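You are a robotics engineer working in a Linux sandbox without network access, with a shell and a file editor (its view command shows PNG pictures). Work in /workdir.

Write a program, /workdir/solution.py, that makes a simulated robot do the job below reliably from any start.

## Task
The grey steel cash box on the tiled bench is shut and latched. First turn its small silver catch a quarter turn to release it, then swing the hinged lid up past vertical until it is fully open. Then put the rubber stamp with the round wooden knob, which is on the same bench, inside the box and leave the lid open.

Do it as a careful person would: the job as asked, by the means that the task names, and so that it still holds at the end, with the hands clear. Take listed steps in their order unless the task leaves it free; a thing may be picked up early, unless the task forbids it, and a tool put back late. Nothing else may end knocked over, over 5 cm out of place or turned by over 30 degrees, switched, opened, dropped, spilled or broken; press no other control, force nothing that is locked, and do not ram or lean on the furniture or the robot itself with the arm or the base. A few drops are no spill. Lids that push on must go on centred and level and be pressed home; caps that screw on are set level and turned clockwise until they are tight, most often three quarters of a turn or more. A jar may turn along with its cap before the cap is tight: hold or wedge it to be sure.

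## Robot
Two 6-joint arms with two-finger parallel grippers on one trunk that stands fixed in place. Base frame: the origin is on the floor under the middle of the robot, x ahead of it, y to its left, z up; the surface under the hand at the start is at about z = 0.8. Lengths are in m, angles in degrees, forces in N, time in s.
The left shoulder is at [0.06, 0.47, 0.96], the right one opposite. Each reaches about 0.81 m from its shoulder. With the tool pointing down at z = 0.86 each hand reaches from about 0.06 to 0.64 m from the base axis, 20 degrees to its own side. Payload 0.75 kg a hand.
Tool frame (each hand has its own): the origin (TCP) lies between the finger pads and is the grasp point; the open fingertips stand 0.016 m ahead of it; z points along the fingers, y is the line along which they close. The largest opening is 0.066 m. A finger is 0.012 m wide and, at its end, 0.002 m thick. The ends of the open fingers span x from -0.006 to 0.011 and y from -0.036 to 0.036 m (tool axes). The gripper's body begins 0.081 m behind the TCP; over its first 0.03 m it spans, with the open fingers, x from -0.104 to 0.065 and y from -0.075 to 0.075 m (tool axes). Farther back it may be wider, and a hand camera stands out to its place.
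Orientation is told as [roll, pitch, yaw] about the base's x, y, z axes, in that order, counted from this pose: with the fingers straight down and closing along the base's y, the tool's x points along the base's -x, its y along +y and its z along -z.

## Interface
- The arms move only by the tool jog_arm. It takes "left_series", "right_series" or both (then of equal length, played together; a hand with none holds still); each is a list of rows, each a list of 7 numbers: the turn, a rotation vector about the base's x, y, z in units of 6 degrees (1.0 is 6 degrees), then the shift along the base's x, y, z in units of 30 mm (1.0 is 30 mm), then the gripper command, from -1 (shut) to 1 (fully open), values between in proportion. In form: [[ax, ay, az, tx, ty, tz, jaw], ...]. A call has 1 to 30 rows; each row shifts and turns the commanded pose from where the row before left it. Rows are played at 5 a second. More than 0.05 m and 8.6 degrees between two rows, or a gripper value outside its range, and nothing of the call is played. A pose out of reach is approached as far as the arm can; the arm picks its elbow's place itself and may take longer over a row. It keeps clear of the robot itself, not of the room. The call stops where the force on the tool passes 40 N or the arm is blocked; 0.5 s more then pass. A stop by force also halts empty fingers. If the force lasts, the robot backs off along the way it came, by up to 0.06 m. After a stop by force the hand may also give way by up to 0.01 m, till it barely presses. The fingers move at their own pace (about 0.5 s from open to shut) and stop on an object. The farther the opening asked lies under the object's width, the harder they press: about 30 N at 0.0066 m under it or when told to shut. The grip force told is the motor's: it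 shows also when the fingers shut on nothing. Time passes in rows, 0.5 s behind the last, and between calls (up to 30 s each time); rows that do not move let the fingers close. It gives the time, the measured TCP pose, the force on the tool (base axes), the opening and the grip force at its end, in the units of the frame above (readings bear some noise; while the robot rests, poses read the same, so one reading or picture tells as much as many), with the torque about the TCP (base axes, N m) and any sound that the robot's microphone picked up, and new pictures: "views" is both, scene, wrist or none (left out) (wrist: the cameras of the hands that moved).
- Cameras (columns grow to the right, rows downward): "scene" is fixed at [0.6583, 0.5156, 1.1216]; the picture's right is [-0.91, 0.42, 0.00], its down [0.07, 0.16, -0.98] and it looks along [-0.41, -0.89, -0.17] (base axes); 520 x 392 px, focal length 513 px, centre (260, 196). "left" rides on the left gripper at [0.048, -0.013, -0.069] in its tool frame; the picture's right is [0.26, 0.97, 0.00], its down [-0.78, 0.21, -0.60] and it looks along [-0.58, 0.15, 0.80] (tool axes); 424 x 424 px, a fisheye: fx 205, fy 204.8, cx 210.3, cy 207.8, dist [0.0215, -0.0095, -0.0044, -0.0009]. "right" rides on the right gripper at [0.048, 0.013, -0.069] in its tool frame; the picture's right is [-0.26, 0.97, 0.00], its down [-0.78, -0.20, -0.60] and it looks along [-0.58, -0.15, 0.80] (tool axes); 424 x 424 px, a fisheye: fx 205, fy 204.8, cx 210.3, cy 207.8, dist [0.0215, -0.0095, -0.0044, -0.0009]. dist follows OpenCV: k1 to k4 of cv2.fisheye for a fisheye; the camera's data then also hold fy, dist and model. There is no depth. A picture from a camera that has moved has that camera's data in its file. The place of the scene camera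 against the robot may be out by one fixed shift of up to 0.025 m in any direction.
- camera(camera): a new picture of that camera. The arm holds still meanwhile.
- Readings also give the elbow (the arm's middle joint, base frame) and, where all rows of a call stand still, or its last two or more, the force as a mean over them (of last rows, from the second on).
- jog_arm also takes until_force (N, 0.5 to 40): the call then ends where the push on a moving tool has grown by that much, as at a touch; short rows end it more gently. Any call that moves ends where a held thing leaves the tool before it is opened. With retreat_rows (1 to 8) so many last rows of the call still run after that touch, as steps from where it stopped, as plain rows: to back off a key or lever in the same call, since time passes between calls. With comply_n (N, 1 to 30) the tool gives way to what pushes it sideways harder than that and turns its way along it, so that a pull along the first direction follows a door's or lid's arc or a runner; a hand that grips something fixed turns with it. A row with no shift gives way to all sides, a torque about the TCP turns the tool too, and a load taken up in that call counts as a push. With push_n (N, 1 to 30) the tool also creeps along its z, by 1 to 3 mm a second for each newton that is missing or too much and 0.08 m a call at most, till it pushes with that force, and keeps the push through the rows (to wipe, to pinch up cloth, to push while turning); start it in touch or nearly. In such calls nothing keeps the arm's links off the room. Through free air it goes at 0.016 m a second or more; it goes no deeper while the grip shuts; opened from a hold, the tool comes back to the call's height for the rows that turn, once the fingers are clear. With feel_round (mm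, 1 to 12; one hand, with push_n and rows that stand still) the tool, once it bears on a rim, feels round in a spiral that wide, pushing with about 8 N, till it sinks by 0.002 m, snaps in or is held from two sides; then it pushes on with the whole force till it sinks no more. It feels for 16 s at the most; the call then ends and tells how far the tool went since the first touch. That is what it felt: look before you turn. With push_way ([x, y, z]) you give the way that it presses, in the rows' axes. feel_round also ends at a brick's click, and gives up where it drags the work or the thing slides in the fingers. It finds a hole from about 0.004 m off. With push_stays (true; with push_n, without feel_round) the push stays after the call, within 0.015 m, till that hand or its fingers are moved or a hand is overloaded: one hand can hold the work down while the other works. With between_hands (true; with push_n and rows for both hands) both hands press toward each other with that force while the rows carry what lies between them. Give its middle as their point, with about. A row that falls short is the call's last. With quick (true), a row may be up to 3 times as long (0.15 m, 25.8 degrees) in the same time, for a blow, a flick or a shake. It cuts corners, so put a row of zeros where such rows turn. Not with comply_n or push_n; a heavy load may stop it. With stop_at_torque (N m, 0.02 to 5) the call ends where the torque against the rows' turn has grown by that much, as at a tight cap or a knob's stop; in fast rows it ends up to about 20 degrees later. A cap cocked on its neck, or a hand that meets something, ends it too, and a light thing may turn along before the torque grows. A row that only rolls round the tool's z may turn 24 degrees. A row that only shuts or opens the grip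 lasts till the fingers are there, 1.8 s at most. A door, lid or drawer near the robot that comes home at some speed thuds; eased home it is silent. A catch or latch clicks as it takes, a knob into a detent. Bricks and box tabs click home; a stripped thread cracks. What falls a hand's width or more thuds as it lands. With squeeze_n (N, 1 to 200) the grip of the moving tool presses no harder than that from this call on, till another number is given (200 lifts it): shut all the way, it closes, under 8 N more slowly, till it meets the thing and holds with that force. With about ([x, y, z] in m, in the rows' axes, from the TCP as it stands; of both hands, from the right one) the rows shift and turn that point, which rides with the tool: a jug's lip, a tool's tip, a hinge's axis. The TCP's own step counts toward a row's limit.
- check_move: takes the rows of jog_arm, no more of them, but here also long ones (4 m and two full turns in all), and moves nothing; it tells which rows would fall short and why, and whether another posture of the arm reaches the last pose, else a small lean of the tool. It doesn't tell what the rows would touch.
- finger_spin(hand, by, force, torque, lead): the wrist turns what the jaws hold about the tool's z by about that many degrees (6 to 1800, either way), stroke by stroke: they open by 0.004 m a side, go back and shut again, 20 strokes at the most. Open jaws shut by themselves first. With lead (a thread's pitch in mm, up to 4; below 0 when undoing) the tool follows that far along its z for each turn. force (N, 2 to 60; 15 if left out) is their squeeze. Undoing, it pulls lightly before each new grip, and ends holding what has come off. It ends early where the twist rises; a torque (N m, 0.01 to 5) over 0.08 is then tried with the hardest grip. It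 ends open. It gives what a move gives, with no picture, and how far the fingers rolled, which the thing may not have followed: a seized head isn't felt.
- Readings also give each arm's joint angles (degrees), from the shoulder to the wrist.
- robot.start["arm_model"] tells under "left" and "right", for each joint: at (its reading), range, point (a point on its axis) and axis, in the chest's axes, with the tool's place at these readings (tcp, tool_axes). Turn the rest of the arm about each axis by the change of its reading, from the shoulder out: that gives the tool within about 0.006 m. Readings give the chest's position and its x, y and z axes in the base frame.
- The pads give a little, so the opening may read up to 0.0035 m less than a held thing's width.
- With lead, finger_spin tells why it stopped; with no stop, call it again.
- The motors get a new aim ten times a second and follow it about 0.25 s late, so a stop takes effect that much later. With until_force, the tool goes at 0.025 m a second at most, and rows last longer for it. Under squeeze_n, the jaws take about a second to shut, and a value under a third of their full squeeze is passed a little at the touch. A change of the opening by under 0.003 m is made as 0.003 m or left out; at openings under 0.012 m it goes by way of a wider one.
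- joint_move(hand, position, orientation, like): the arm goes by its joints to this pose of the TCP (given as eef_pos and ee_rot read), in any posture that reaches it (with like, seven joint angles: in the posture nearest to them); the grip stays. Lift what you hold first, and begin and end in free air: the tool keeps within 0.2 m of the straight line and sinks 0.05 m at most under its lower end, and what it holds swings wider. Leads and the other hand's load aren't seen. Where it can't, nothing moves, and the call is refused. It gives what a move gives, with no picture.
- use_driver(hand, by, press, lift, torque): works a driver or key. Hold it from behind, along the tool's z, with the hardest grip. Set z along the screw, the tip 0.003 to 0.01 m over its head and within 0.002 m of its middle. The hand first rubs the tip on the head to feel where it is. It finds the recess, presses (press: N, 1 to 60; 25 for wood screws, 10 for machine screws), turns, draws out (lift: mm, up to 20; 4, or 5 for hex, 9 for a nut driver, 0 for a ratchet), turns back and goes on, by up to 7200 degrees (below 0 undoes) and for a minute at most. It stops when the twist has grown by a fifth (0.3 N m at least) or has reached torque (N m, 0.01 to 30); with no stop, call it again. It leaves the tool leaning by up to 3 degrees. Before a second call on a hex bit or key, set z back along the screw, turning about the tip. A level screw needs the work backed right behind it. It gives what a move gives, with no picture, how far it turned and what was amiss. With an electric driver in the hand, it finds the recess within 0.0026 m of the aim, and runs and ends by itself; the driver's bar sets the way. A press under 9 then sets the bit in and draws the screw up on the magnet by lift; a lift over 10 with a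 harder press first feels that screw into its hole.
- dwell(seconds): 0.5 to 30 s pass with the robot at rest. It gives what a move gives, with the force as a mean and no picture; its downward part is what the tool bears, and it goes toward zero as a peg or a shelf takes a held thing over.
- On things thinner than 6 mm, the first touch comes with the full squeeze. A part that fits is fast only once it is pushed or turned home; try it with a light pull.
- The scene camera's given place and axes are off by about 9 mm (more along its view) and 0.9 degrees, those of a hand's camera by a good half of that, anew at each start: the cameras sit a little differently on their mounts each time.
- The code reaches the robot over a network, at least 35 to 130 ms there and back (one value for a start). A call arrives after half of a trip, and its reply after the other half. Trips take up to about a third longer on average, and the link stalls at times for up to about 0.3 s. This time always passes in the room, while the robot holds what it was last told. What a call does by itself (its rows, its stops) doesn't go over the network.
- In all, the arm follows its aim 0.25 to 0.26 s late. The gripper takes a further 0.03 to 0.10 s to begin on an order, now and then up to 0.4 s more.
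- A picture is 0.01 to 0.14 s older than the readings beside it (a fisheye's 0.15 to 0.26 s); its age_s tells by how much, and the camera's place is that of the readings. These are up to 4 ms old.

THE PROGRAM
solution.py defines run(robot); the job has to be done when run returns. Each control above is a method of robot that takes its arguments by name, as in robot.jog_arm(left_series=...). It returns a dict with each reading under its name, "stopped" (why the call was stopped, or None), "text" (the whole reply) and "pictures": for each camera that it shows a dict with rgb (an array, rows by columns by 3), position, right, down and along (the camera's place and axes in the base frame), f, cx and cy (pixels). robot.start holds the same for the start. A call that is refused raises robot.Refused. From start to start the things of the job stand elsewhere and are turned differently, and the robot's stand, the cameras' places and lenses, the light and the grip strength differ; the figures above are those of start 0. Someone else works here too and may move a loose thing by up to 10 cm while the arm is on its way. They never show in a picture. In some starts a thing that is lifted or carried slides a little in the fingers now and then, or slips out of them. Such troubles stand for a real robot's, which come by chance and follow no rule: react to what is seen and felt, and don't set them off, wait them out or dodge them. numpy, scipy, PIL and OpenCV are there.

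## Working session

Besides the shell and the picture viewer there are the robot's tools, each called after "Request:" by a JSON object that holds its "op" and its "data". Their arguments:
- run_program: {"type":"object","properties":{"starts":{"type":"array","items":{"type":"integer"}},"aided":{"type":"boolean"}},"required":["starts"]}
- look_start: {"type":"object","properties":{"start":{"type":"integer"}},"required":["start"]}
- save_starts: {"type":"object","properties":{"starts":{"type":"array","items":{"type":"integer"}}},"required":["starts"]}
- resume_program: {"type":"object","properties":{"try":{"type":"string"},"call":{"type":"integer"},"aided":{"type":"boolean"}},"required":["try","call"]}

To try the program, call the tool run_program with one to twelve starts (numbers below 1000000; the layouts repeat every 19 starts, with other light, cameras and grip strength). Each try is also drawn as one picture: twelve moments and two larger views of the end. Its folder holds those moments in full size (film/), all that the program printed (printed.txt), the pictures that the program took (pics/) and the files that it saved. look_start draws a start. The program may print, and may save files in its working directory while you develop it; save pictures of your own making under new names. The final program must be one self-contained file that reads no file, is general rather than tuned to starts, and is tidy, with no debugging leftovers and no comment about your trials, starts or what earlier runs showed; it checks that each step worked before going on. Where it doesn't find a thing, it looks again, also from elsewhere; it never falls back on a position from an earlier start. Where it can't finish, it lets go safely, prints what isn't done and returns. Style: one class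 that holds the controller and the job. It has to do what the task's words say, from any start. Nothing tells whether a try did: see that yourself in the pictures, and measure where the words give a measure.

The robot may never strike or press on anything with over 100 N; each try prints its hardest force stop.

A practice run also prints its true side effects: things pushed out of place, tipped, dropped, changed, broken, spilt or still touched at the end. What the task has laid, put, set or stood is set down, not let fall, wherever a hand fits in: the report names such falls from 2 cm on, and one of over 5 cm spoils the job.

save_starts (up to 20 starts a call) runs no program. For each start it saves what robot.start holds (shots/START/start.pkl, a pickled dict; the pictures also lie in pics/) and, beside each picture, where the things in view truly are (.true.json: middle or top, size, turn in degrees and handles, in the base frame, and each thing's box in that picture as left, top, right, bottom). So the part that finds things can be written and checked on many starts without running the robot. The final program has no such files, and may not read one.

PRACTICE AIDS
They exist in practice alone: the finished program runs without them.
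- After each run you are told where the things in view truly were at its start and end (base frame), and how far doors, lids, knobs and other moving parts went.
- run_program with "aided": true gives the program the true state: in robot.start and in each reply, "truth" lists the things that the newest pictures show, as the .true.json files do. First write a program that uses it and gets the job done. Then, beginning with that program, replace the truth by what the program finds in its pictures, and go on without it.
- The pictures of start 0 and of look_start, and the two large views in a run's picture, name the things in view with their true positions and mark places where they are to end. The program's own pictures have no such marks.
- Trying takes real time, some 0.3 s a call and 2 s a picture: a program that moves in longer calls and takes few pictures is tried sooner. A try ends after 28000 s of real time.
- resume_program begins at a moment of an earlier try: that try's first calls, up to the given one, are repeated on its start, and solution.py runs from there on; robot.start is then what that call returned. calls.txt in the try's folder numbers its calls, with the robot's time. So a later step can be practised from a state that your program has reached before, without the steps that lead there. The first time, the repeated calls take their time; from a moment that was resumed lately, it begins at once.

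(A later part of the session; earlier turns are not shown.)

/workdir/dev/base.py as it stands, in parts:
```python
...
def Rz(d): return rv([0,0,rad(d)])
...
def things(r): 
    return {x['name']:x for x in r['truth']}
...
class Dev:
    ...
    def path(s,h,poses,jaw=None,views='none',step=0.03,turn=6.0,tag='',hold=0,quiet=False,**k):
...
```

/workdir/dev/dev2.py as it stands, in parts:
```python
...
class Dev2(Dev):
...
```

```bash
cd /workdir; cat runs/007_start10/calls.txt; cat runs/007_start10/out.txt; ls runs/007_start10 runs/007_start10/*/; cat dev/vis0.py dev/boxcal.py dev/fingercal.py dev/mont.py
```

```text
1 2.2 s jog_arm
2 5.8 s jog_arm
3 7.4 s jog_arm
4 8.4 s jog_arm
5 9.4 s jog_arm
6 10.5 s jog_arm
7 11.3 s jog_arm
8 12.5 s jog_arm
9 13.8 s jog_arm
10 15.0 s jog_arm
11 16.2 s jog_arm
12 17.1 s jog_arm
13 19.9 s jog_arm
14 20.7 s jog_arm
15 22.7 s jog_arm
16 24.1 s jog_arm
17 25.6 s jog_arm
18 27.1 s jog_arm
19 28.5 s jog_arm
20 30.6 s jog_arm
21 32.5 s jog_arm
22 33.9 s jog_arm
23 35.3 s jog_arm
24 36.2 s jog_arm
25 39.2 s jog_arm
26 40.0 s jog_arm
27 42.4 s jog_arm
28 43.6 s jog_arm
29 44.4 s jog_arm
30 45.2 s jog_arm
31 49.8 s jog_arm
32 55.7 s jog_arm
33 56.5 s jog_arm
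34 57.3 s jog_arm
35 58.4 s jog_arm
36 59.2 s jog_arm
37 60.8 s jog_arm
38 63.5 s jog_arm
39 64.3 s jog_arm
40 68.0 s jog_arm
41 74.5 s jog_arm
42 78.4 s jog_arm
43 82.8 s jog_arm
44 83.8 s jog_arm
45 88.5 s jog_arm
46 95.2 s jog_arm
47 96.0 s jog_arm
48 101.4 s jog_arm
49 103.0 s jog_arm
50 104.1 s jog_arm
51 104.9 s jog_arm
above err [-1.   1.2 -7.3] [0.6 1.7 0.1] qe [ 0.37  1.08 -0.35 -0.88  0.88  0.31] c [-0.4 -1.1  0.4  0.5 -0.9 -0.3]  F [-10.8, 10.2, -1.1] [0.43, 0.24, 0.0] gap 0.066 0.1 [-0.0, -0.0] [0.458, 0.04, 0.834] 100.0 
pre0 err [-2.9  0.5  0.3] [-0.2  0.6  0.1] qe [ 0.01 -0.3   0.45 -0.58  0.08  0.02] c [-0.4 -0.8 -0.1  1.1 -1.  -0.3]  F [2.5, -1.8, 5.9] [0.24, 0.39, -0.03] gap 0.0233 0.0 [-0.0, -0.0] [0.458, 0.04, 0.834] 100.0 
pre1 err [-0.5 -0.7 -0.7] [-0.1 -0.  -0.2] qe [-0.08  0.03  0.09 -0.05 -0.2   0.1 ] c [-0.4 -0.8 -0.2  1.1 -1.  -0.3]  F [-10.5, 12.6, -0.1] [0.27, 0.36, 0.05] gap 0.0233 0.0 [-0.0, -0.0] [0.458, 0.04, 0.834] 100.0 
pre2 err [ 0.9 -0.  -0.8] [-0.2 -0.  -0.2] qe [ 0.12  0.05  0.07 -0.11 -0.29  0.31] c [-0.4 -0.8 -0.2  1.1 -0.9 -0.4]  F [-4.9, 4.9, -0.3] [-0.08, 0.0, 0.03] gap 0.0233 0.1 [-0.0, -0.0] [0.458, 0.04, 0.834] 100.0 
pre3 err [ 0.5 -0.5 -0.8] [-0.2 -0.  -0.2] qe [ 0.05  0.08  0.03 -0.11 -0.28  0.24] c [-0.4 -0.8 -0.2  1.1 -0.8 -0.5]  F [-7.2, 9.7, -1.0] [-0.19, -0.07, 0.0] gap 0.0233 0.0 [-0.0, -0.0] [0.458, 0.04, 0.834] 100.0 
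down0 err [ 0.8 -0.9  1.5] [ 0.  -0.1 -0.2] qe [-0.04  0.11 -0.49  0.09  0.33  0.1 ] c [-0.4 -0.9  0.3  1.1 -1.1 -0.5]  F [3.1, -2.7, 5.6] [0.25, 0.42, -0.01] gap 0.0233 0.1 [-0.0, -0.0] [0.458, 0.04, 0.834] 100.0 
down1 err [-1.3 -0.   3.1] [-0.5 -0.1 -0.1] qe [-0.01 -0.64  0.47 -0.28 -0.26  0.15] c [-0.4 -0.3 -0.2  1.4 -0.9 -0.5]  F [13.6, -15.0, -1.1] [0.35, 0.14, -0.06] gap 0.0233 0.1 [-0.0, -0.0] [0.458, 0.04, 0.834] 100.0 
down2 err [-0.5  1.9 -3.5] [ 0.5 -0.  -0.1] qe [-0.04  0.16  0.43  0.37 -0.22 -0.1 ] c [-0.4 -0.4 -0.3  1.  -0.9 -0.5]  F [-11.9, 14.9, -0.7] [-0.34, -0.12, 0.01] gap 0.0233 0.0 [-0.0, -0.0] [0.458, 0.04, 0.834] 100.0 
down3 err [-0.4 -2.7  2.5] [-0.2  0.3 -0.4] qe [-0.1   0.18 -0.81 -0.38  0.62  0.39] c [-0.4 -0.4  0.5  1.4 -1.5 -0.9]  F [-1.6, 1.3, -9.1] [-0.3, -0.4, 0.0] gap 0.0233 0.1 [-0.0, -0.0] [0.458, 0.04, 0.834] 100.0 
turn 15 [-0.6  0.1 13.4] [0.29, 0.36, -0.24] [11.8, -14.0, 0.3] 0.006 16.4 0.2 [0.457, 0.04, 0.834] 100.0 chest axes: [[1.0, 0.0, 0.0], [0.0, 1.0, 0.0], [0.0, 0.0, 1.0]]
turn 30 [-0.9  0.2 28. ] [0.26, 0.33, -0.34] [13.1, -15.5, -0.1] 0.0088 16.5 0.3 [0.459, 0.043, 0.834] 103.0 chest axes: [[1.0, 0.0, 0.0], [0.0, 1.0, 0.0], [0.0, 0.0, 1.0]]
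turn 45 [-1.2 -0.  42.7] [0.29, 0.37, -0.35] [13.2, -16.5, 0.2] 0.0117 18.2 0.3 [0.463, 0.049, 0.834] 108.0 chest axes: [[1.0, 0.0, 0.0], [0.0, 1.0, 0.0], [0.0, 0.0, 1.0]]
turn 60 [-1.5 -0.3 57.5] [0.35, 0.38, -0.44] [12.7, -16.2, 0.6] 0.0145 16.0 0.4 [0.468, 0.059, 0.834] 116.0 chest axes: [[1.0, 0.0, 0.0], [0.0, 1.0, 0.0], [0.0, 0.0, 1.0]]
turn 75 [-1.7 -0.4 72.1] [0.17, 0.35, -0.44] [13.6, -16.7, 0.0] 0.0158 16.7 0.4 [0.474, 0.078, 0.834] 127.0 chest axes: [[1.0, 0.0, 0.0], [0.0, 1.0, 0.0], [0.0, 0.0, 1.0]]
turn 90 [-2.2 -0.7 87.7] [0.12, 0.15, -0.34] [9.4, -12.2, -0.1] 0.0153 13.8 0.3 [0.476, 0.106, 0.834] 145.0 chest axes: [[1.0, 0.0, 0.0], [0.0, 1.0, 0.0], [0.0, 0.0, 1.0]]
turn 105 [ -2.1  -0.9 102.7] [-0.39, -0.28, -0.37] [-1.7, 2.7, -8.8] 0.0156 14.1 0.3 [0.471, 0.129, 0.834] 159.0 chest axes: [[1.0, 0.0, 0.0], [0.0, 1.0, 0.0], [0.0, 0.0, 1.0]]
off err [ 1.1 -1.1 -2.2] [-0.8 -0.7  0.7] qe [ 0.   -0.35  1.02  0.03 -1.7  -0.71] c [ 0.1 -0.1 -0.6  0.   0.2 -0.2]  F [-1.7, 0.8, -8.7] [-0.43, -0.2, 0.05] gap 0.0194 0.1 [0.0, -0.0] [0.47, 0.13, 0.834] 159.0 
(np.float64(0.3127714452698085), array([-54.2795409 ,  15.74594987, 129.15232296, 116.90900544,
        30.43423827, 128.75384481]))
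over err [ 4.1 -5.6  9.2] [ 3.4  2.7 -2.4] qe [  1.41  -0.25  -4.25 -14.5   -0.9   18.72] c [ -1.3   0.2   3.7  14.5   1.1 -18.9]  F [9.9, -10.9, -1.8] [-0.34, 0.17, -0.28] gap 0.0304 0.1 [0.0, -0.0] [0.47, 0.13, 0.834] 159.0 ['left hand out of reach, approached as far as the arm can: row 12 (row 12: joint 6 at its end (1 is at the shoulder); short by 0.007 m and 6.0 degrees)']
prelid0 err [-11.4   0.4  89.8] [ 3.5  2.8 -2.6] qe [ -0.5  -14.79  -6.47 -44.63  -1.5   52.16] c [ -0.9  14.2   9.9  59.    2.4 -70.9]  F [1.5, -6.8, 0.7] [0.29, -0.14, 0.29] gap 0.0304 0.0 [0.0, -0.0] [0.47, 0.13, 0.834] 159.0 ['left hand out of reach, approached as far as the arm can: row 1 (row 1: joint 6 at its end (1 is at the shoulder); short by 0.009 m and 0.0 degrees)']
prelid1 err [-85.5  -4.9  -6.8] [ -4.6  22.3 -11.5] qe [  0.58 -10.96   5.6  -54.04 -24.95  51.14] c [  -1.4   25.1    4.3  113.    27.3 -122. ]  F [-1.2, -3.5, 2.3] [0.45, -0.22, 0.11] gap 0.0304 0.0 [0.0, -0.0] [0.47, 0.13, 0.834] 159.0 
prelid2 err [-102.8  -20.4  -10.6] [ -9.3  25.6 -14.9] qe [   0.17   -9.99    6.52  120.81  -30.48 -125.74] c [-1.6 35.1 -2.2 -7.8 57.8  3.7]  F [-1.7, -2.1, 1.5] [0.41, -0.15, 0.18] gap 0.0304 0.1 [0.0, -0.0] [0.47, 0.13, 0.834] 159.0 ['left hand out of reach, approached as far as the arm can: row 2 (row 2: joint 6 at its end (1 is at the shoulder); short by 0.007 m and 3.0 degrees)']
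prelid3 err [-99.2 -11.9 -14.7] [ -6.4  24.7 -13.6] qe [-2.000e-02 -1.000e+01  6.590e+00 -5.426e+01 -2.882e+01  5.030e+01] c [ -1.6  44.3  -8.5  46.5  86.6 -46.6]  F [0.0, 2.9, 0.4] [-0.4, 0.14, -0.17] gap 0.0304 0.1 [0.0, -0.0] [0.47, 0.13, 0.834] 159.0 ['left hand out of reach, approached as far as the arm can: row 1 (row 1: joint 6 at its end (1 is at the shoulder); short by 0.007 m and 3.0 degrees)']
in0 err [-157.3 -179.    18.9] [-46.4   2.8 -88. ] qe [  5.13  28.9  -26.58 133.5   51.49 -86.73] c [ -6.7  15.4  18.  -87.   35.2  40.1]  F [-7.1, 7.9, 7.2] [0.39, -0.15, 0.33] gap 0.0304 0.0 [0.0, -0.0] [0.48, 0.116, 0.834] 166.0 
in1 err [-192.9   97.8   -6.3] [-32.3  36.1  -4.9] qe [  11.74  -30.68   40.74  102.69   -1.67 -121.09] c [-18.5  46.1 -22.7 170.3  36.8 161.2]  F [11.0, -4.5, -8.3] [-0.21, -0.1, -0.2] gap 0.0304 0.0 [0.0, -0.0] [0.48, 0.116, 0.834] 166.0 ["left hand out of reach, approached as far as the arm can: row 1 (row 1: the arm would meet the robot's body; short by 0.011 m and 4.0 degrees)"]
in2 err [-192.9   97.2   -5.9] [-32.7  36.   -4.6] qe [  11.17  -30.63   40.86  100.9    -1.53 -120.25] c [-29.7  76.  -63.3  69.4  38.1 -78.5]  F [6.0, -1.9, -0.2] [0.14, 0.02, -0.09] gap 0.0304 0.1 [0.0, -0.0] [0.48, 0.116, 0.834] 166.0 ["left hand out of reach, approached as far as the arm can: row 1 (row 1: the arm would meet the robot's body; short by 0.015 m and 3.0 degrees)"]
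in3 err [-193.7   82.4   -8.3] [-36.6  33.9  -5.5] qe [   5.65  -23.54   41.37   84.41    8.14 -108.33] c [ -35.3   99.5 -104.7  -15.    30.    29.8]  F [2.0, -1.7, 9.6] [0.48, 0.14, -0.03] gap 0.0304 0.0 [0.0, -0.0] [0.48, 0.116, 0.834] 166.0 ["left hand out of reach, approached as far as the arm can: row 2 (row 2: the arm would meet the robot's body; short by 0.017 m and 4.0 degrees)"]
lid4 err [-173.9   53.   -33. ] [-31.5  18.5   3.2] qe [-18.19 -10.44  34.68  36.79  15.04 -82.57] c [ -17.1  110.  -139.3  -51.8   15.   112.4]  F [0.5, 8.7, 8.5] [0.29, 0.34, -0.12] gap 0.0304 0.1 [0.0, -0.0] [0.48, 0.116, 0.834] 166.0 ["left hand out of reach, approached as far as the arm can: row 5 (row 5: the arm would meet the robot's body; short by 0.003 m and 1.0 degrees)"]
lid8 err [-76.9  14.8 -14.9] [-16.   21.9  -1.8] qe [  3.62 -10.    11.91  38.04 -22.6  -52.58] c [ -20.7   95.3 -101.3  -56.5   26.6  124.8]  F [-7.9, 8.6, 1.3] [-0.07, -0.38, 0.11] gap 0.0304 0.0 [0.0, -0.0] [0.48, 0.116, 0.834] 166.0 ["left hand out of reach, approached as far as the arm can: row 9 (row 9: the arm can't take that pose from this posture; short by 0.006 m and 2.0 degrees)"]
lid12 err [-81.1  17.1 -27.9] [-16.1  21.1  -1.5] qe [  3.13  -8.5   13.85  43.09 -21.74 -58.42] c [ -23.8  103.  -114.9  -99.6   48.3 -176.8]  F [-5.3, 4.9, 3.0] [-0.03, -0.32, 0.06] gap 0.0304 0.0 [0.0, -0.0] [0.48, 0.116, 0.834] 166.0 ["left hand out of reach, approached as far as the arm can: row 1 (row 1: the arm can't take that pose from this posture; short by 0.016 m and 5.0 degrees)"]
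lid20 err [-283.8  -17.1  -17.6] [-12.2  77.3 -44. ] qe [   1.1     2.86    5.46 -129.08   47.84  120.1 ] c [ -24.9   92.6 -105.3   28.    -6.1   67.2]  F [-9.5, 7.8, 0.2] [-0.02, -0.32, 0.37] gap 0.0304 0.1 [0.0, -0.0] [0.48, 0.116, 0.834] 166.0 
lid30 err [ -65.6 -197.7  148.9] [-47.5  -8.4 -43.8] qe [  -1.86    7.94  -15.89 -166.29    4.91  165.04] c [ -23.    79.8  -79.4 -152.8  -11.8 -111.6]  F [1.0, -4.0, 5.4] [0.34, -0.01, 0.34] gap 0.0304 0.2 [0.0, -0.0] [0.48, 0.116, 0.834] 166.0 
lid45 err [-152.1 -239.1  209.4] [-76.4   0.5 -71.8] qe [  -4.77   21.56  -33.81 -137.56   28.97  120.53] c [-18.3  58.2 -45.6 -15.2 -40.7 127.8]  F [-5.8, 6.4, 0.9] [0.25, -0.04, 0.38] gap 0.0304 0.1 [0.0, -0.0] [0.48, 0.116, 0.834] 166.0 
lid60 err [   1.  -150.7  275.8] [-51.4 -21.2 -50.5] qe [  7.44  25.27 -67.24 -77.48   8.29  62.73] c [-25.8  32.9  21.6  62.2 -49.   65.1]  F [-10.7, 6.4, -3.7] [-0.34, -0.02, 0.2] gap 0.0304 0.0 [0.0, -0.0] [0.48, 0.116, 0.834] 166.0 ['left hand out of reach, approached as far as the arm can: row 19 (row 19: the arm is stretched; short by 0.004 m and 1.0 degrees)']
lid75 err [ -33.2 -129.1  249.9] [-53.  -23.  -50.9] qe [  6.14  14.44 -45.09 -71.81  -2.46  57.17] c [-31.9  18.5  66.7 133.9 -46.6   7.9]  F [9.5, -7.5, 0.2] [-0.23, -0.1, 0.36] gap 0.0304 0.0 [0.0, -0.0] [0.48, 0.116, 0.834] 166.0 ['left hand out of reach, approached as far as the arm can: row 2 (row 2: the arm is stretched; short by 0.019 m and 3.0 degrees)']
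lid85 err [-131.3  -35.2  259.8] [-52.3 -27.1 -74.5] qe [ 11.8  -15.15   2.77 -82.76   4.25  84.04] c [ -43.7   33.6   63.9 -143.3  -50.8  -76.1]  F [-1.1, 2.5, 2.6] [0.3, -0.03, -0.38] gap 0.0304 0.0 [0.0, -0.0] [0.48, 0.116, 0.834] 166.0 
lid92 err [-380.3 -134.4  132.6] [-104.     5.6  -73.1] qe [ -18.21  -29.96   80.78 -125.81   -4.37  110.35] c [-25.5  63.6 -16.8 -17.5 -46.4 173.6]  F [-9.1, 12.3, -0.6] [0.39, -0.14, 0.31] gap 0.0304 0.1 [0.0, -0.0] [0.48, 0.116, 0.834] 166.0 
lid100 err [-131.2  -90.6  108.3] [-66.3  -4.6 -68.2] qe [  6.18  -7.96  22.28 -84.93  -9.73  71.03] c [-31.7  54.4  -4.5  62.4 -53.7 109. ]  F [28.7, -19.3, 4.7] [-0.18, 0.07, 0.36] gap 0.0304 0.0 [0.0, -0.0] [0.48, 0.116, 0.834] 166.0 
off err [-14.6 -40.4  22.9] [-0.7 -1.4  1. ] qe [ -4.43   6.77 -17.53   1.81  -3.37  -9.96] c [-27.3  47.7  13.   60.6 -50.3 119. ]  F [-3.6, 1.1, 2.0] [-0.12, 0.13, 0.03] gap 0.0495 0.1 [0.0, -0.0] [0.48, 0.116, 0.834] 166.0 ['left hand out of reach, approached as far as the arm can: row 2 (row 2: the arm is stretched; short by 0.017 m and 1.0 degrees)']
runs/007_start10:
calls.txt
film
film.png
log.pkl
out.txt
pics
printed.txt
solution.py

runs/007_start10/film/:
00_0s.png
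01_11s.png
02_17s.png
03_29s.png
04_36s.png
05_45s.png
06_56s.png
07_64s.png
08_83s.png
09_95s.png
10_101s.png
11_105s.png

runs/007_start10/pics/:
000_left.json
000_left.png
000_right.json
000_right.png
000_scene.json
000_scene.png
008_left.json
008_left.png
014_left.json
014_left.png
014_scene.json
014_scene.png
016_left.json
016_left.png
017_left.json
017_left.png
019_left.json
019_left.png
020_left.json
020_left.png
021_left.json
021_left.png
022_left.json
022_left.png
024_left.json
024_left.png
025_left.json
025_left.png
029_left.json
029_left.png
029_scene.json
029_scene.png
036_left.json
036_left.png
036_scene.json
036_scene.png
043_left.json
043_left.png
043_scene.json
043_scene.png
044_left.json
044_left.png
045_left.json
045_left.png
046_left.json
046_left.png
048_left.json
048_left.png
049_left.json
049_left.png
051_left.json
051_left.png
052_left.json
052_left.png
054_left.json
054_left.png
055_left.json
055_left.png
059_left.json
059_left.png
062_left.json
062_left.png
064_left.json
064_left.png
064_scene.json
064_scene.png
import numpy as np, cv2
from scipy.ndimage import map_coordinates
from base import *
class Cam:
    def __init__(s,pic):
        s.rgb=pic['rgb']; s.p=np.array(pic['position'],float)
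        M=np.array([pic['right'],pic['down'],pic['along']],float).T
        u,_,vt=np.linalg.svd(M); s.R=u@vt
        s.f=np.array([pic['f'],pic.get('fy',pic['f'])]); s.c=np.array([pic['cx'],pic['cy']]); s.k=pic.get('dist')
        s.img=cv2.GaussianBlur(s.rgb.astype(np.float32),(0,0),0.6)
    def proj(s,X):
        if s.k is None: return X[...,:2]/X[...,2:]*s.f+s.c
        r=np.hypot(X[...,0],X[...,1])+1e-12; t=np.arctan2(r,X[...,2]); t2=t*t; k=s.k
        d=t*(1+t2*(k[0]+t2*(k[1]+t2*(k[2]+t2*k[3]))))
        return X[...,:2]*(d/r)[...,None]*s.f+s.c
    def ray(s,uv):
        m=(np.asarray(uv,float)-s.c)/s.f
        if s.k is None:
            v=np.concatenate([m,np.ones(m.shape[:-1]+(1,))],-1); return v/np.linalg.norm(v,axis=-1,keepdims=True)
        d=np.hypot(m[...,0],m[...,1])+1e-12; t=d.copy(); k=s.k
        for _ in range(8):
            t2=np.minimum(t*t,2.2); t=d/(1+t2*(k[0]+t2*(k[1]+t2*(k[2]+t2*k[3]))))
        return np.concatenate([m*(np.sin(t)/d)[...,None],np.cos(t)[...,None]],-1)
    def w2p(s,X): return s.proj((X-s.p)@s.R)
    def sample(s,uv):
        sh=uv.shape[:-1]; m=uv.reshape(-1,2).astype(np.float32)
        return np.stack([map_coordinates(s.img[...,c],[m[:,1],m[:,0]],order=1,mode='nearest') for c in range(3)],-1).reshape(sh+(3,))
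def cuboid_edges(lo,hi):
    import itertools
    E=[]
    for ax in range(3):
        o=[a for a in range(3) if a!=ax]
        for s0,s1 in itertools.product((0,1),repeat=2):
            a=np.array(lo,float); a[o[0]]=(lo,hi)[s0][o[0]]; a[o[1]]=(lo,hi)[s1][o[1]]; b=a.copy(); b[ax]=hi[ax]; E.append((a,b))
    return E
def draw(cam,segs,Rcb,tcb,scale=3,crop=None,col=(255,0,0)):
    im=cv2.resize(cam.rgb,None,fx=scale,fy=scale,interpolation=cv2.INTER_CUBIC)
    for a,b in segs:
        X=np.linspace(a,b,20)@Rcb.T+tcb
        uv=(cam.proj(X)+0.5)*scale-0.5
        cv2.polylines(im,[np.round(uv*16).astype(np.int32)],False,col,1,cv2.LINE_AA,4)
    if crop is not None:
        x0,y0,x1,y1=[int(c*scale) for c in crop]; im=im[max(y0,0):y1,max(x0,0):x1]
    return im
def profiles(cam,uv,n,reach):
    t=np.stack([-n[:,1],n[:,0]],1); s=np.arange(-reach-2,reach+3.)
    acc=0
    for k in (-1.2,0,1.2):
        g=(uv[:,None]+k*t[:,None]+s[None,:,None]*n[:,None]).astype(np.float32)
        acc=acc+cv2.remap(cam.img,g[...,0],g[...,1],cv2.INTER_LINEAR,borderMode=cv2.BORDER_REPLICATE)
    return acc/3
def peaks(g):
    """g: N x (2r+3) -> strength N x (2r+1) (0 off peaks), subpixel offset"""
    a,b,c=g[:,:-2],g[:,1:-1],g[:,2:]; r=(b.shape[1]-1)//2
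    pk=(b>=a)&(b>c)
    off=np.arange(-r,r+1)+np.clip(0.5*(a-c)/np.minimum(a-2*b+c,-1e-6),-0.5,0.5)
    return np.where(pk,b,0),off
def normals(cam,X,Dv):
    uv=cam.proj(X); t=cam.proj(X+1e-4*Dv)-uv; t/=np.linalg.norm(t,axis=1,keepdims=True)+1e-12
    return uv,np.stack([t[:,1],-t[:,0]],1)
def mount(h):
    s=1 if h=='left' else -1
    al=np.array([-0.577,s*0.153,0.8022]); ri=np.array([s*0.256,0.9667,0]); M=np.array([ri,np.cross(al,ri),al]).T
    u,_,vt=np.linalg.svd(M); return np.array([0.048,-s*0.013,-0.070]),u@vt
import sys,glob; sys.path.insert(0,'/workdir/dev')
from vis0 import *; from mont import *; from truth import start
P,E=pickle.load(open('dev/fingercal.pkl','rb'))
def finger_mask(cam,h,e,gap):
    p,R=mount(h); R=rv(e[3:])@R; m=np.zeros(cam.rgb.shape[:2],np.uint8)
    for sg in (1,-1):
        g=gap/2
        def sec(t): return [[0.0076+0.203*t,g+0.002+0.43*min(t,0.05),0.016-t],[0.0076+0.203*t,g+0.1*t,0.016-t],[-0.002-0.36*t,g+0.1*t,0.016-t],[-0.002-0.36*t,g+0.002+0.43*min(t,0.05),0.016-t]]
        ts=np.linspace(0,0.09,19)
        for a,b in zip(ts,ts[1:]):
            X=np.array(sec(a)+sec(b))
            if a>=0.05: X[X[:,0]>0,0]=0.031
            X=X*[1,sg,1]; X=(X[:,None]+X[None])/2
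            uv=cam.proj((X.reshape(-1,3)-p-e[:3])@R)
            cv2.fillConvexPoly(m,cv2.convexHull(uv.round().astype(np.int32)),1)
    yy,xx=np.mgrid[:424,:424]; m[np.hypot(xx-cam.c[0],yy-cam.c[1])>212]=1; m[:2]=m[-2:]=1; m[:,:2]=m[:,-2:]=1
    return cv2.dilate(m,np.ones((7,7),np.uint8))>0
names='a b H tab_u tab_v tab_z to_u0 to_u1 to_v to_z kv w_u0 w_u1 w_v w_z'.split()
G=np.array([.075,.1,.0665,.090,.025,.064,.056,.090,.005,.0705,.064,.066,.090,.002,.083])
def cuboids(G):
    a,b,H,tu,tv,tz,t0,t1,tw,toz,kv,w0,w1,wv,wz=G
    return [([-a,-b,0],[a,b,H]),([a,-tv,tz-.003],[tu,tv,tz]),([t0,kv-tw,toz-.003],[t1,kv+tw,toz]),([w0,kv-wv,toz],[w1,kv+wv,wz]),([a,kv-.008,.045],[a+.015,kv+.008,.06])]
def samples(G):
    X=[];D=[];I=[]
    for ci,(lo,hi) in enumerate(cuboids(G)[:4]):
        for ei,(a,b) in enumerate(cuboid_edges(lo,hi)):
            if ci>0 and not(a[2]==hi[2] and b[2]==hi[2]) and not (ci==3 and a[2]!=b[2]): continue
            if ci==1 and a[0]==b[0]==lo[0]: continue
            n=[(24,30,8),(4,10,1),(8,3,1),(6,1,3)][ci][ei//4]
            t=(np.arange(n)+.5)/n; X.append(a+t[:,None]*(b-a)); D.append(np.tile((b-a)/np.linalg.norm(b-a),(n,1))); I+=[ci*12+ei]*n
    return np.concatenate(X),np.concatenate(D),np.array(I)
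def visible(X,eye,cub):
    d=eye-X; ok=np.ones(len(X),bool)
    for lo,hi in cub:
        t0=(np.array(lo)+2e-4-X)/d; t1=(np.array(hi)-2e-4-X)/d
        ok&=~(np.minimum(t0,t1).max(1).clip(0)<np.maximum(t0,t1).min(1))
    return ok
class Shot: pass
shots=[]
for f in sorted(glob.glob('runs/00[34]_start*/log.pkl')):
    s=int(f.split('start')[1].split('/')[0]); L=pickle.load(open(f,'rb'))
    for r in L[1:]:
        for h,p in r['pictures'].items():
            if h=='scene' or r.get('tag') in('park','stamp') or h+'_eef_pos' not in r or r[h+'_finger_gap']<0.02: continue
            T=things(r)
            if 'cash box catch' not in T or 'cash box lid' not in T: continue
            S=Shot(); S.s=s; S.h=h; S.cam=Cam(p); S.e=E[(s,h)]; S.r=r; S.o,S.B,S.yaw=boxframe(T)
            S.p,S.R=pose(r,h); mp,mR=mount(h); S.mp=mp+S.e[:3]; S.mR=rv(S.e[3:])@mR
            S.mask=finger_mask(S.cam,h,S.e,r[h+'_finger_gap']); S.x=np.zeros(6); shots.append(S)
def tf(S,x):
    R=rv(x[3:])@S.R; Rc=R@S.mR; pc=S.p+x[:3]+R@S.mp
    return Rc.T@S.B,Rc.T@(S.o-pc)
def match(S,G,reach,sig,only_main):
    X,D,I=samples(G); A,t=tf(S,S.x); ok=visible(X,-A.T@t,cuboids(G))
    uv,n=normals(S.cam,X@A.T+t,D@A.T); ij=uv.round().astype(int).clip(0,423); ok&=~S.mask[ij[:,1],ij[:,0]]
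    if only_main: ok&=I<12
    pr=profiles(S.cam,uv,n,reach); g=np.linalg.norm(pr[:,2:]-pr[:,:-2],axis=2)/2/1.73
    st,off=peaks(g); w=np.minimum(st,12+0.2*st)*np.exp(-off**2/2/sig**2); j=w.argmax(1); i=np.arange(len(j))
    q=uv+off[i,j][:,None]*n; ij=q.round().astype(int).clip(0,423); ok&=~S.mask[ij[:,1],ij[:,0]]
    return q,n,ok*np.clip(st[i,j]/8,0,1)**2
def res(S,x,G,M):
    X,_,_=samples(G) if not isinstance(G,tuple) else G; A,t=tf(S,x); return ((S.cam.proj(X@A.T+t)-M[0])*M[1]).sum(1)
prior=np.array([.008]*3+[.06]*3)
def fit(S,G,sched):
    SG=samples(G)
    for reach,sig,om in sched:
        M=match(S,G,reach,sig,om)
        for it in range(4):
            r=res(S,S.x,SG,M); J=np.stack([(res(S,S.x+1e-6*d,SG,M)-r)/1e-6 for d in np.eye(6)],1); w=M[2]/(1+(r/(0.3*sig))**2)/max(1,sig/2)**2
            S.x=S.x-np.linalg.solve(J.T@(J*w[:,None])+np.diag(prior**-2),J.T@(w*r)+S.x/prior**2)
    return np.sum(M[2]*(abs(r)<1))/max(1,np.sum(M[2]>0))
for S in shots: S.q=fit(S,G,[(24,16,1),(16,10,1),(10,6,1),(6,4,1),(4,2,1),(3,2,1)])
good=[S for S in shots if S.q>0.5]; print(len(shots),len(good))
for reach,sig in((4,3),(3,2),(3,1.5),(2,1.5)):
    Ms=[match(S,G,reach,sig,0) for S in good]
    for it in range(3):
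        Hs=np.diag(np.ones(len(G))/.003**2); Hs[1,1]=1e12; bs=np.zeros(len(G)); st=[]; SG=samples(G); SGd=[samples(G+1e-6*d) for d in np.eye(len(G))]
        for S,M in zip(good,Ms):
            r=res(S,S.x,SG,M); J=np.stack([(res(S,S.x+1e-6*d,SG,M)-r)/1e-6 for d in np.eye(6)],1); K=np.stack([(res(S,S.x,g,M)-r)/1e-6 for g in SGd],1)
            w=M[2]/(1+(r/0.6)**2); Hx=np.linalg.inv(J.T@(J*w[:,None])+np.diag(prior**-2)); C=K.T@(J*w[:,None]); bx=J.T@(w*r)+S.x/prior**2
            Hs+=K.T@(K*w[:,None])-C@Hx@C.T; bs+=K.T@(w*r)-C@Hx@bx; st.append((Hx,C,bx))
        dG=-np.linalg.solve(Hs,bs); G=G+dG
        for S,(Hx,C,bx) in zip(good,st): S.x=S.x-Hx@(bx+C.T@dG)
    print(dict(zip(names,(G*1000).round(1).tolist())))
for S in shots:
    S.q=fit(S,G,[(4,2,0),(3,2,0)])
    print(S.s,S.h[0],S.r.get('tag'),round(S.q,2),(S.x[:3]*1000).round(1),np.degrees(S.x[3:]).round(1),'tool',np.degrees(S.R.T@S.x[3:]).round(1),np.round(S.r[S.h+'_joint angles']).astype(int)[[0,1,3,4,5,6]])
ims=[]
for S in shots[3::6][:8]:
    A,t=tf(S,S.x); c=S.cam.proj(A@[.08,.04,.06]+t)
    im=draw(S.cam,sum([cuboid_edges(*c) for c in cuboids(G)],[]),A,t,4,(c[0]-55,c[1]-55,c[0]+55,c[1]+55)); ims.append(im)
mont(ims,'pics/a.png',4,1)
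ims=[]
for S in [S for S in shots if S.r.get('tag')=='up'][:3]+[S for S in shots if S.s==5][3:6]:
    A,t=tf(S,S.x); im=draw(S.cam,sum([cuboid_edges(*c) for c in cuboids(G)],[]),A,t,1.4)
    m=cv2.resize(S.mask.astype(np.uint8),im.shape[:2]); cv2.drawContours(im,cv2.findContours(m,cv2.RETR_LIST,cv2.CHAIN_APPROX_NONE)[0],-1,(0,255,0),1); ims.append(im)
mont(ims,'pics/a.png',3,1)
import sys,glob; sys.path.insert(0,'/workdir/dev')
from vis0 import *; from mont import *; from truth import start
from scipy.optimize import least_squares
from scipy.sparse import lil_matrix
data={}
for s in range(19):
    d=start(s)
    for h in SH: data.setdefault((s,h),[]).append((Cam(d['pictures'][h]),d[h+'_finger_gap']))
for f in glob.glob('runs/00[46]_start*/log.pkl'):
    s=int(f.split('start')[1].split('/')[0])
    for r in pickle.load(open(f,'rb'))[1:]:
        for h,p in r['pictures'].items():
            if h!='scene' and r[h+'_finger_gap']>0.015 and ('006' in f or r['tag'] in('up','stamp')): data[(s,h)].append((Cam(p),r[h+'_finger_gap']))
# params: xa, ya, slope ax, slope ay, xb, yb, slope bx, slope by, ytip
P=np.array([0.006,0.0015,0.3,0.3,-0.004,0.0,-0.3,0.05,0.0005])
def model(P,gap):
    X=[];D=[];S=[]
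    for sg in (1,-1):
        m=np.array([1,sg,1]); g=gap/2
        A=np.array([P[0],g+P[1],0.016]); dA=np.array([P[2],P[3],-1]); B=np.array([P[4],g+P[5],0.016]); dB=np.array([P[6],P[7],-1])
        for t in np.linspace(0.002,0.030,10): X.append((A+t*dA)*m); D.append(-dA*m*sg)
        for t in np.linspace(0.003,0.05,10): X.append((B+t*dB)*m); D.append(dB*m*sg)
        A1=np.array([P[0],g+P[8],0.016]); B1=np.array([P[4],g+P[8],0.016])
        for t in np.linspace(0.3,0.7,4): X.append((A1+t*(B1-A1))*m); D.append((B1-A1)*m*sg*100)
    return np.array(X),np.array(D)
def tocam(h,e,X,D):
    p,R=mount(h); R=rv(e[3:])@R; return (X-p-e[:3])@R,D@R
E={k:np.zeros(6) for k in data}
def match(k,reach,sig):
    out=[]
    for cam,gap in data[k]:
        uv,n=normals(cam,*tocam(k[1],E[k],*model(P,gap)))
        pr=profiles(cam,uv,n,reach).mean(2); g=-(pr[:,2:]-pr[:,:-2])/2
        st,off=peaks(g); w=st*np.exp(-off**2/2/sig**2); j=w.argmax(1); i=np.arange(len(j))
        ok=(st[i,j]>12)
        if gap<0.03 : ok[24-12-2:24-4-10]&=True
        out.append((uv+off[i,j][:,None]*n,n,ok))
    return out
def resid(k,P,e,M):
    r=[e/np.array([.005]*3+[.009]*3)*0.4]
    for (cam,gap),(q,n,ok) in zip(data[k],M):
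        X,_=tocam(k[1],e,*model(P,gap)); r.append(((cam.proj(X)-q)*n).sum(1)*ok*0.5)
    return np.concatenate(r)
keys=list(data)
for reach,sig in ((30,30),(20,10),(8,4),(4,2),(3,2)):
    M={k:match(k,reach,sig) for k in keys}
    def f(x): return np.concatenate([resid(k,x[:9],x[9+6*i:15+6*i],M[k]) for i,k in enumerate(keys)])
    x0=np.concatenate([P]+[E[k] for k in keys]); sp=lil_matrix((len(f(x0)),len(x0))); a=0
    for i,k in enumerate(keys):
        n=len(resid(k,P,E[k],M[k])); sp[a:a+n,:9]=1; sp[a:a+n,9+6*i:15+6*i]=1; a+=n
    from scipy.optimize._numdiff import approx_derivative
    x=x0
    for it in range(5):
        r=f(x); J=approx_derivative(f,x,method='2-point',abs_step=1e-6,sparsity=sp).toarray(); w=1/(1+(r/(0.15*sig))**2)
        x=x-np.linalg.solve(J.T@(J*w[:,None])+1e-3*np.eye(len(x)),J.T@(w*r))
    P=x[:9]
    for i,k in enumerate(keys): E[k]=x[9+6*i:15+6*i]
    print(reach,P.round(5),np.median(np.abs(r))*2,np.mean(np.abs(r)>0.5))
A=np.array([E[k] for k in keys]); A[:,:3]*=1000; A[:,3:]=np.degrees(A[:,3:])
for h in (0,1): print(A[h::2].mean(0).round(2),A[h::2].std(0).round(2))
print(np.abs(A).max(0).round(1))
pickle.dump((P,E),open('dev/fingercal.pkl','wb'))
ims=[]
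for k in [(14,'right'),(12,'left')]:
  for cam,gap in [data[k][0],data[k][2],data[k][3]]:
    uv,n=normals(cam,*tocam(k[1],E[k],*model(P,gap))); im=cv2.resize(cam.rgb,None,fx=2,fy=2)
    for u,m in zip(uv,n):
        c=(u+.5)*2-.5; cv2.line(im,tuple(c.round().astype(int)),tuple((c+m*6).round().astype(int)),(255,0,0),1)
    ims.append(im[240:640,130:730])
mont(ims,'pics/a.png',3,1)
import sys
from PIL import Image
def mont(files,out,cols=3,scale=1.0):
    ims=[f if isinstance(f,Image.Image) else (Image.open(f) if isinstance(f,str) else Image.fromarray(f)) for f in files]
    ims=[i.resize((int(i.size[0]*scale),int(i.size[1]*scale)),Image.BICUBIC) for i in ims]
    w=max(i.size[0] for i in ims);h=max(i.size[1] for i in ims)
    M=Image.new('RGB',(w*cols,h*((len(ims)+cols-1)//cols)))
    for k,i in enumerate(ims): M.paste(i,((k%cols)*w,(k//cols)*h))
    M.save(out)
if __name__=='__main__':
    mont(sys.argv[4:],sys.argv[1],int(sys.argv[2]),float(sys.argv[3]))
```

```bash
cd /workdir; python dev/mont.py pics/a.png 3 1.3 runs/007_start10/pics/{008_left,014_left,016_left,017_left,020_left,014_scene}.png; cat shots/10/*scene*.true.json | head -150; python - <<'E'
import pickle
L=pickle.load(open('runs/007_start10/log.pkl','rb'))
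print(L[14]['text'])
for t in L[14]['truth']: print(t)
E
```

```text
time_s: 20.7
left_eef_pos: [0.3825, 0.1026, 0.8941]
left_ee_rot: [-0.2, -0.4, -80.1]
left_contact_force: [3.7, -3.5, -1.5]
left_mean force: [3.57, -2.96, -1.53]
left_ft_torque: [-0.06, -0.02, 0.13]
left_finger_gap: 0.0037
left_grip_force: 17.0
left_joint angles: [48.6, 30.5, 0.0, 77.9, 0.3, 71.5, -31.7]
left_elbow: [0.1951, 0.317, 1.1881]
right_eef_pos: [0.2762, -0.3571, 1.1051]
right_ee_rot: [0.8, 0.4, 24.9]
right_contact_force: [5.4, 2.3, 1.1]
right_mean force: [4.53, 3.0, 0.82]
right_ft_torque: [0.11, -0.06, -0.02]
right_finger_gap: 0.066
right_grip_force: 0.1
right_joint angles: [26.9, -20.9, 0.0, 102.6, 0.8, 98.7, 2.1]
right_elbow: [0.0141, -0.4931, 1.2608]
left joints allow a turn about the tool's z of: [140.0, -200.0]
chest position: [0.0, -0.0, 0.9602]
chest axes: [[1.0, 0.0, -0.0001], [0.0, 1.0, 0.0], [0.0001, 0.0, 1.0]]
{'name': 'cash box catch', 'centre': [0.384, 0.099, 0.874], 'moves': 'turns', 'axis': [0.0, 0.0, 1.0], 'pivot': [0.382, 0.106, 0.87], 'now': -0.0, 'shut_open': [0.0, 90.0]}
{'name': 'cash box lid', 'centre': [0.459, 0.036, 0.865], 'moves': 'turns', 'axis': [0.99, 0.16, 0.0], 'pivot': [0.471, -0.041, 0.863], 'now': -0.0, 'shut_open': [0.0, 100.0]}
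{'name': 'rubber stamp', 'centre': [0.344, -0.166, 0.839], 'size': [0.062, 0.032, 0.078], 'yaw': 144.0, 'tilt': 0, 'foot_top_z': [0.8, 0.878], 'handles': [[0.344, -0.166, 0.861]]}
{'name': 'cash box', 'centre': [0.458, 0.04, 0.834], 'size': [0.169, 0.2, 0.067], 'yaw': 99.0, 'tilt': 0, 'foot_top_z': [0.8, 0.868]}
{'name': 'ink pad', 'centre': [0.41, 0.35, 0.808], 'size': [0.11, 0.144, 0.016], 'yaw': -90.0, 'tilt': 0, 'foot_top_z': [0.8, 0.816]}cat: 'shots/10/*scene*.true.json': No such file or directory
```

View /workdir/pics/a.png

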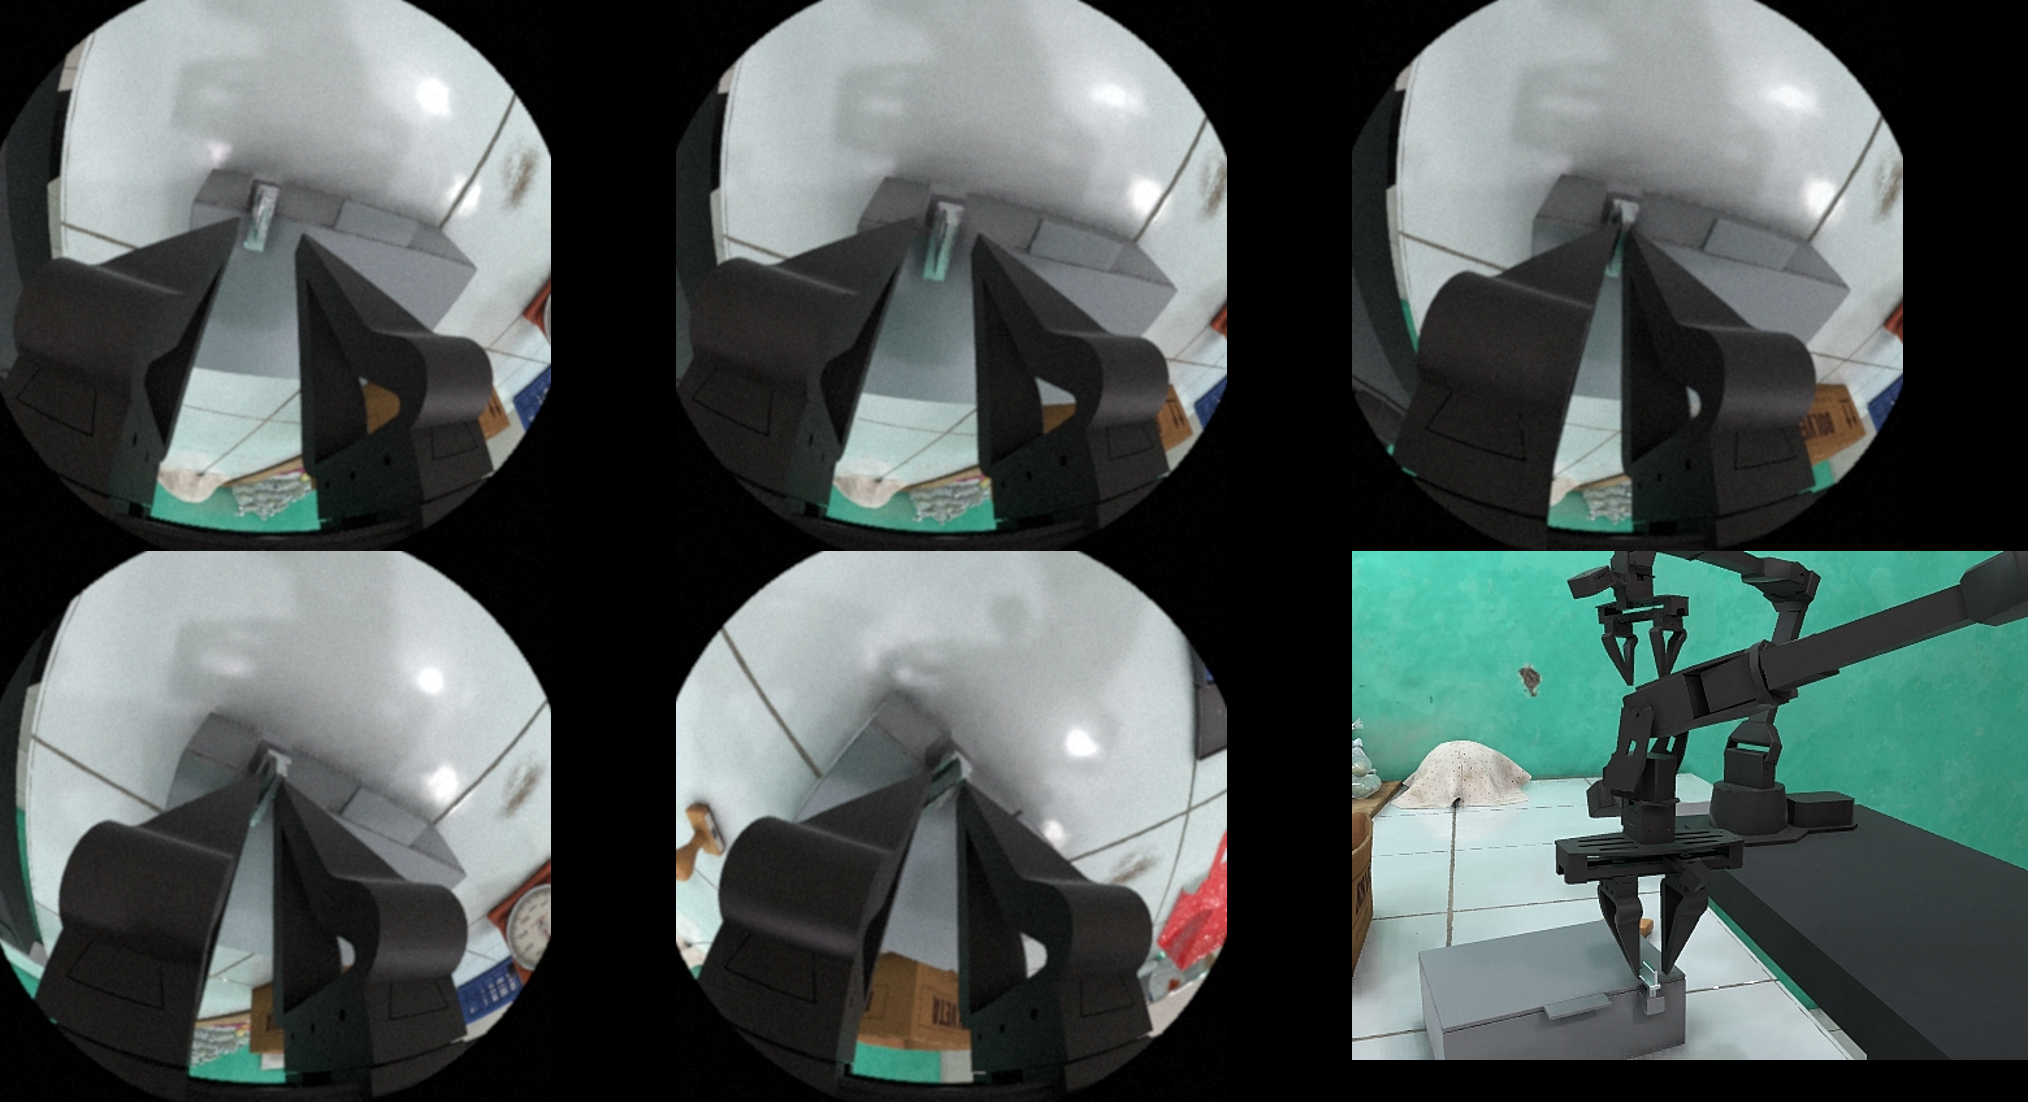

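```bash
cd /workdir; cat > dev/e6.py <<'E'
def run(robot):
    D=Dev2(robot); h='left'; D.jaw[h]=-1
    def rep(a):
        T=things(D.r); r=D.r
        print('turn',a,r[h+'_ee_rot'],r[h+'_ft_torque'],r[h+'_finger_gap'],r[h+'_grip_force'],T['cash box catch']['now'],T['cash box']['centre'],T['cash box']['yaw'],[l for l in r['text'].split('\n') if not l.startswith(('left','right','time_s','chest'))])
    for a in (5,5,5,5,5,5,-10,-10,-10):
        p,Rc=D.cmd[h]; D.path(h,[(p,Rc@Rz(a))],quiet=True,views='wrist',turn=4); rep(-a)
    D.path(h,[],hold=6,squeeze_n=200,quiet=True,views='wrist'); rep(0)
    for a in (-10,-10,-10,-10):
        p,Rc=D.cmd[h]; D.path(h,[(p,Rc@Rz(a))],quiet=True,views='wrist',turn=4); rep(-a)
E
cat dev/base.py dev/dev2.py dev/e6.py > solution.py
```

```text
(no output)
```

Request:
{"op": "resume_program", "data": {"try": "007_start10", "call": 14, "aided": true}}

```text
start 10: the program ran to its end; ended at 42 s after 14 calls; force stops 0; side effects: cash box was pushed out of place; cash box catch is still touched; picture: runs/008_start10/film.png
truly, at the start (base frame, m): cash box catch middle [0.383, 0.099, 0.873], turned to -0.0 degrees (shut 0.0, open 90.0); cash box lid middle [0.459, 0.037, 0.865], turned to -0.0 degrees (shut 0.0, open 100.0); rubber stamp middle [0.344, -0.166, 0.839], turned 144.0 degrees; cash box middle [0.458, 0.04, 0.834], turned 100.0 degrees; ink pad middle [0.41, 0.35, 0.808], turned -90.0 degrees
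truly, at the end (base frame, m): cash box catch middle [0.382, 0.099, 0.876], turned to 0.2 degrees (shut 0.0, open 90.0); cash box lid middle [0.479, 0.094, 0.866], turned to -0.0 degrees (shut 0.0, open 100.0); rubber stamp middle [0.344, -0.166, 0.839], turned 144.0 degrees; cash box middle [0.476, 0.097, 0.835], turned 136.0 degrees; ink pad middle [0.41, 0.35, 0.808], turned -90.0 degrees
truly, parts that move: cash box catch turns from 0 (shut) to 90 (open) degrees: -0 at the start, -0 to 0.4 on the way, 0.2 at the end; cash box lid turns from 0 (shut) to 100 (open) degrees: -0 at the start, -0 to -0 on the way, -0 at the end
turn -5 [-0.4, -0.6, -84.7] [0.09, 0.27, 0.26] 0.0046 16.5 -0.0 [0.458, 0.04, 0.834] 99.0 []
turn -5 [-0.3, -0.7, -89.5] [0.05, 0.09, 0.28] 0.0056 17.2 -0.0 [0.458, 0.04, 0.834] 98.0 []
turn -5 [-0.6, -1.1, -94.7] [-0.29, -0.29, 0.27] 0.0065 17.1 -0.0 [0.458, 0.039, 0.834] 97.0 []
turn -5 [-0.7, -1.1, -99.5] [-0.28, -0.31, 0.28] 0.0075 16.6 -0.0 [0.456, 0.038, 0.834] 96.0 []
turn -5 [-0.7, -1.2, -104.3] [0.08, 0.07, 0.3] 0.0082 17.2 -0.0 [0.454, 0.036, 0.834] 94.0 []
turn -5 [-0.8, -1.7, -109.5] [0.36, 0.36, 0.27] 0.0085 16.8 -0.0 [0.45, 0.032, 0.835] 90.0 []
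turn 10 [-0.5, -1.4, -100.4] [0.09, -0.01, 0.09] 0.0061 14.2 -0.0 [0.45, 0.031, 0.834] 90.0 []
turn 10 [-0.4, -1.1, -90.5] [0.24, 0.15, 0.11] 0.0039 15.9 -0.0 [0.45, 0.03, 0.834] 90.0 []
turn 10 [0.0, -0.7, -81.8] [0.07, 0.33, -0.22] 0.0046 16.4 0.2 [0.448, 0.03, 0.834] 91.0 []
turn 0 [0.0, -1.0, -82.1] [0.23, 0.31, -0.31] 0.0034 33.1 0.3 [0.452, 0.034, 0.834] 95.0 []
turn 10 [0.1, -0.7, -73.1] [-0.07, 0.28, -0.37] 0.0043 32.7 0.4 [0.456, 0.04, 0.834] 101.0 []
turn 10 [0.4, -0.5, -62.9] [-0.37, -0.11, -0.41] 0.0043 32.8 0.4 [0.465, 0.054, 0.834] 111.0 []
turn 10 [0.8, -0.5, -52.3] [-0.44, -0.13, -0.25] 0.0034 32.9 0.2 [0.475, 0.079, 0.834] 126.0 []
turn 10 [1.3, -0.4, -41.9] [-0.49, -0.09, -0.21] 0.0034 33.2 0.2 [0.476, 0.097, 0.835] 136.0 []
```

```bash
cd /workdir; cat > dev/e6.py <<'E'
def run(robot):
    D=Dev2(robot); h='left'; D.jaw[h]=-1
    def rep(a):
        T=things(D.r); r=D.r
        print('turn',a,r[h+'_eef_pos'],r[h+'_ee_rot'][2],r[h+'_contact_force'][2],r[h+'_ft_torque'][2],r[h+'_finger_gap'],r[h+'_grip_force'],T['cash box catch']['now'],T['cash box']['centre'],T['cash box']['yaw'],[l for l in r['text'].split('\n') if not l.startswith(('left','right','time_s','chest'))])
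    D.r=robot.jog_arm(left_series=[[0]*6+[-1]]*10,squeeze_n=200,push_n=15,views='wrist'); rep(0)
    for a in range(10):
        D.r=robot.jog_arm(left_series=[[0,0,0.5,0,0,0,-1]]*3,push_n=15,views='wrist'); rep(a)
E
cat dev/base.py dev/dev2.py dev/e6.py > solution.py
```

```text
(no output)
```

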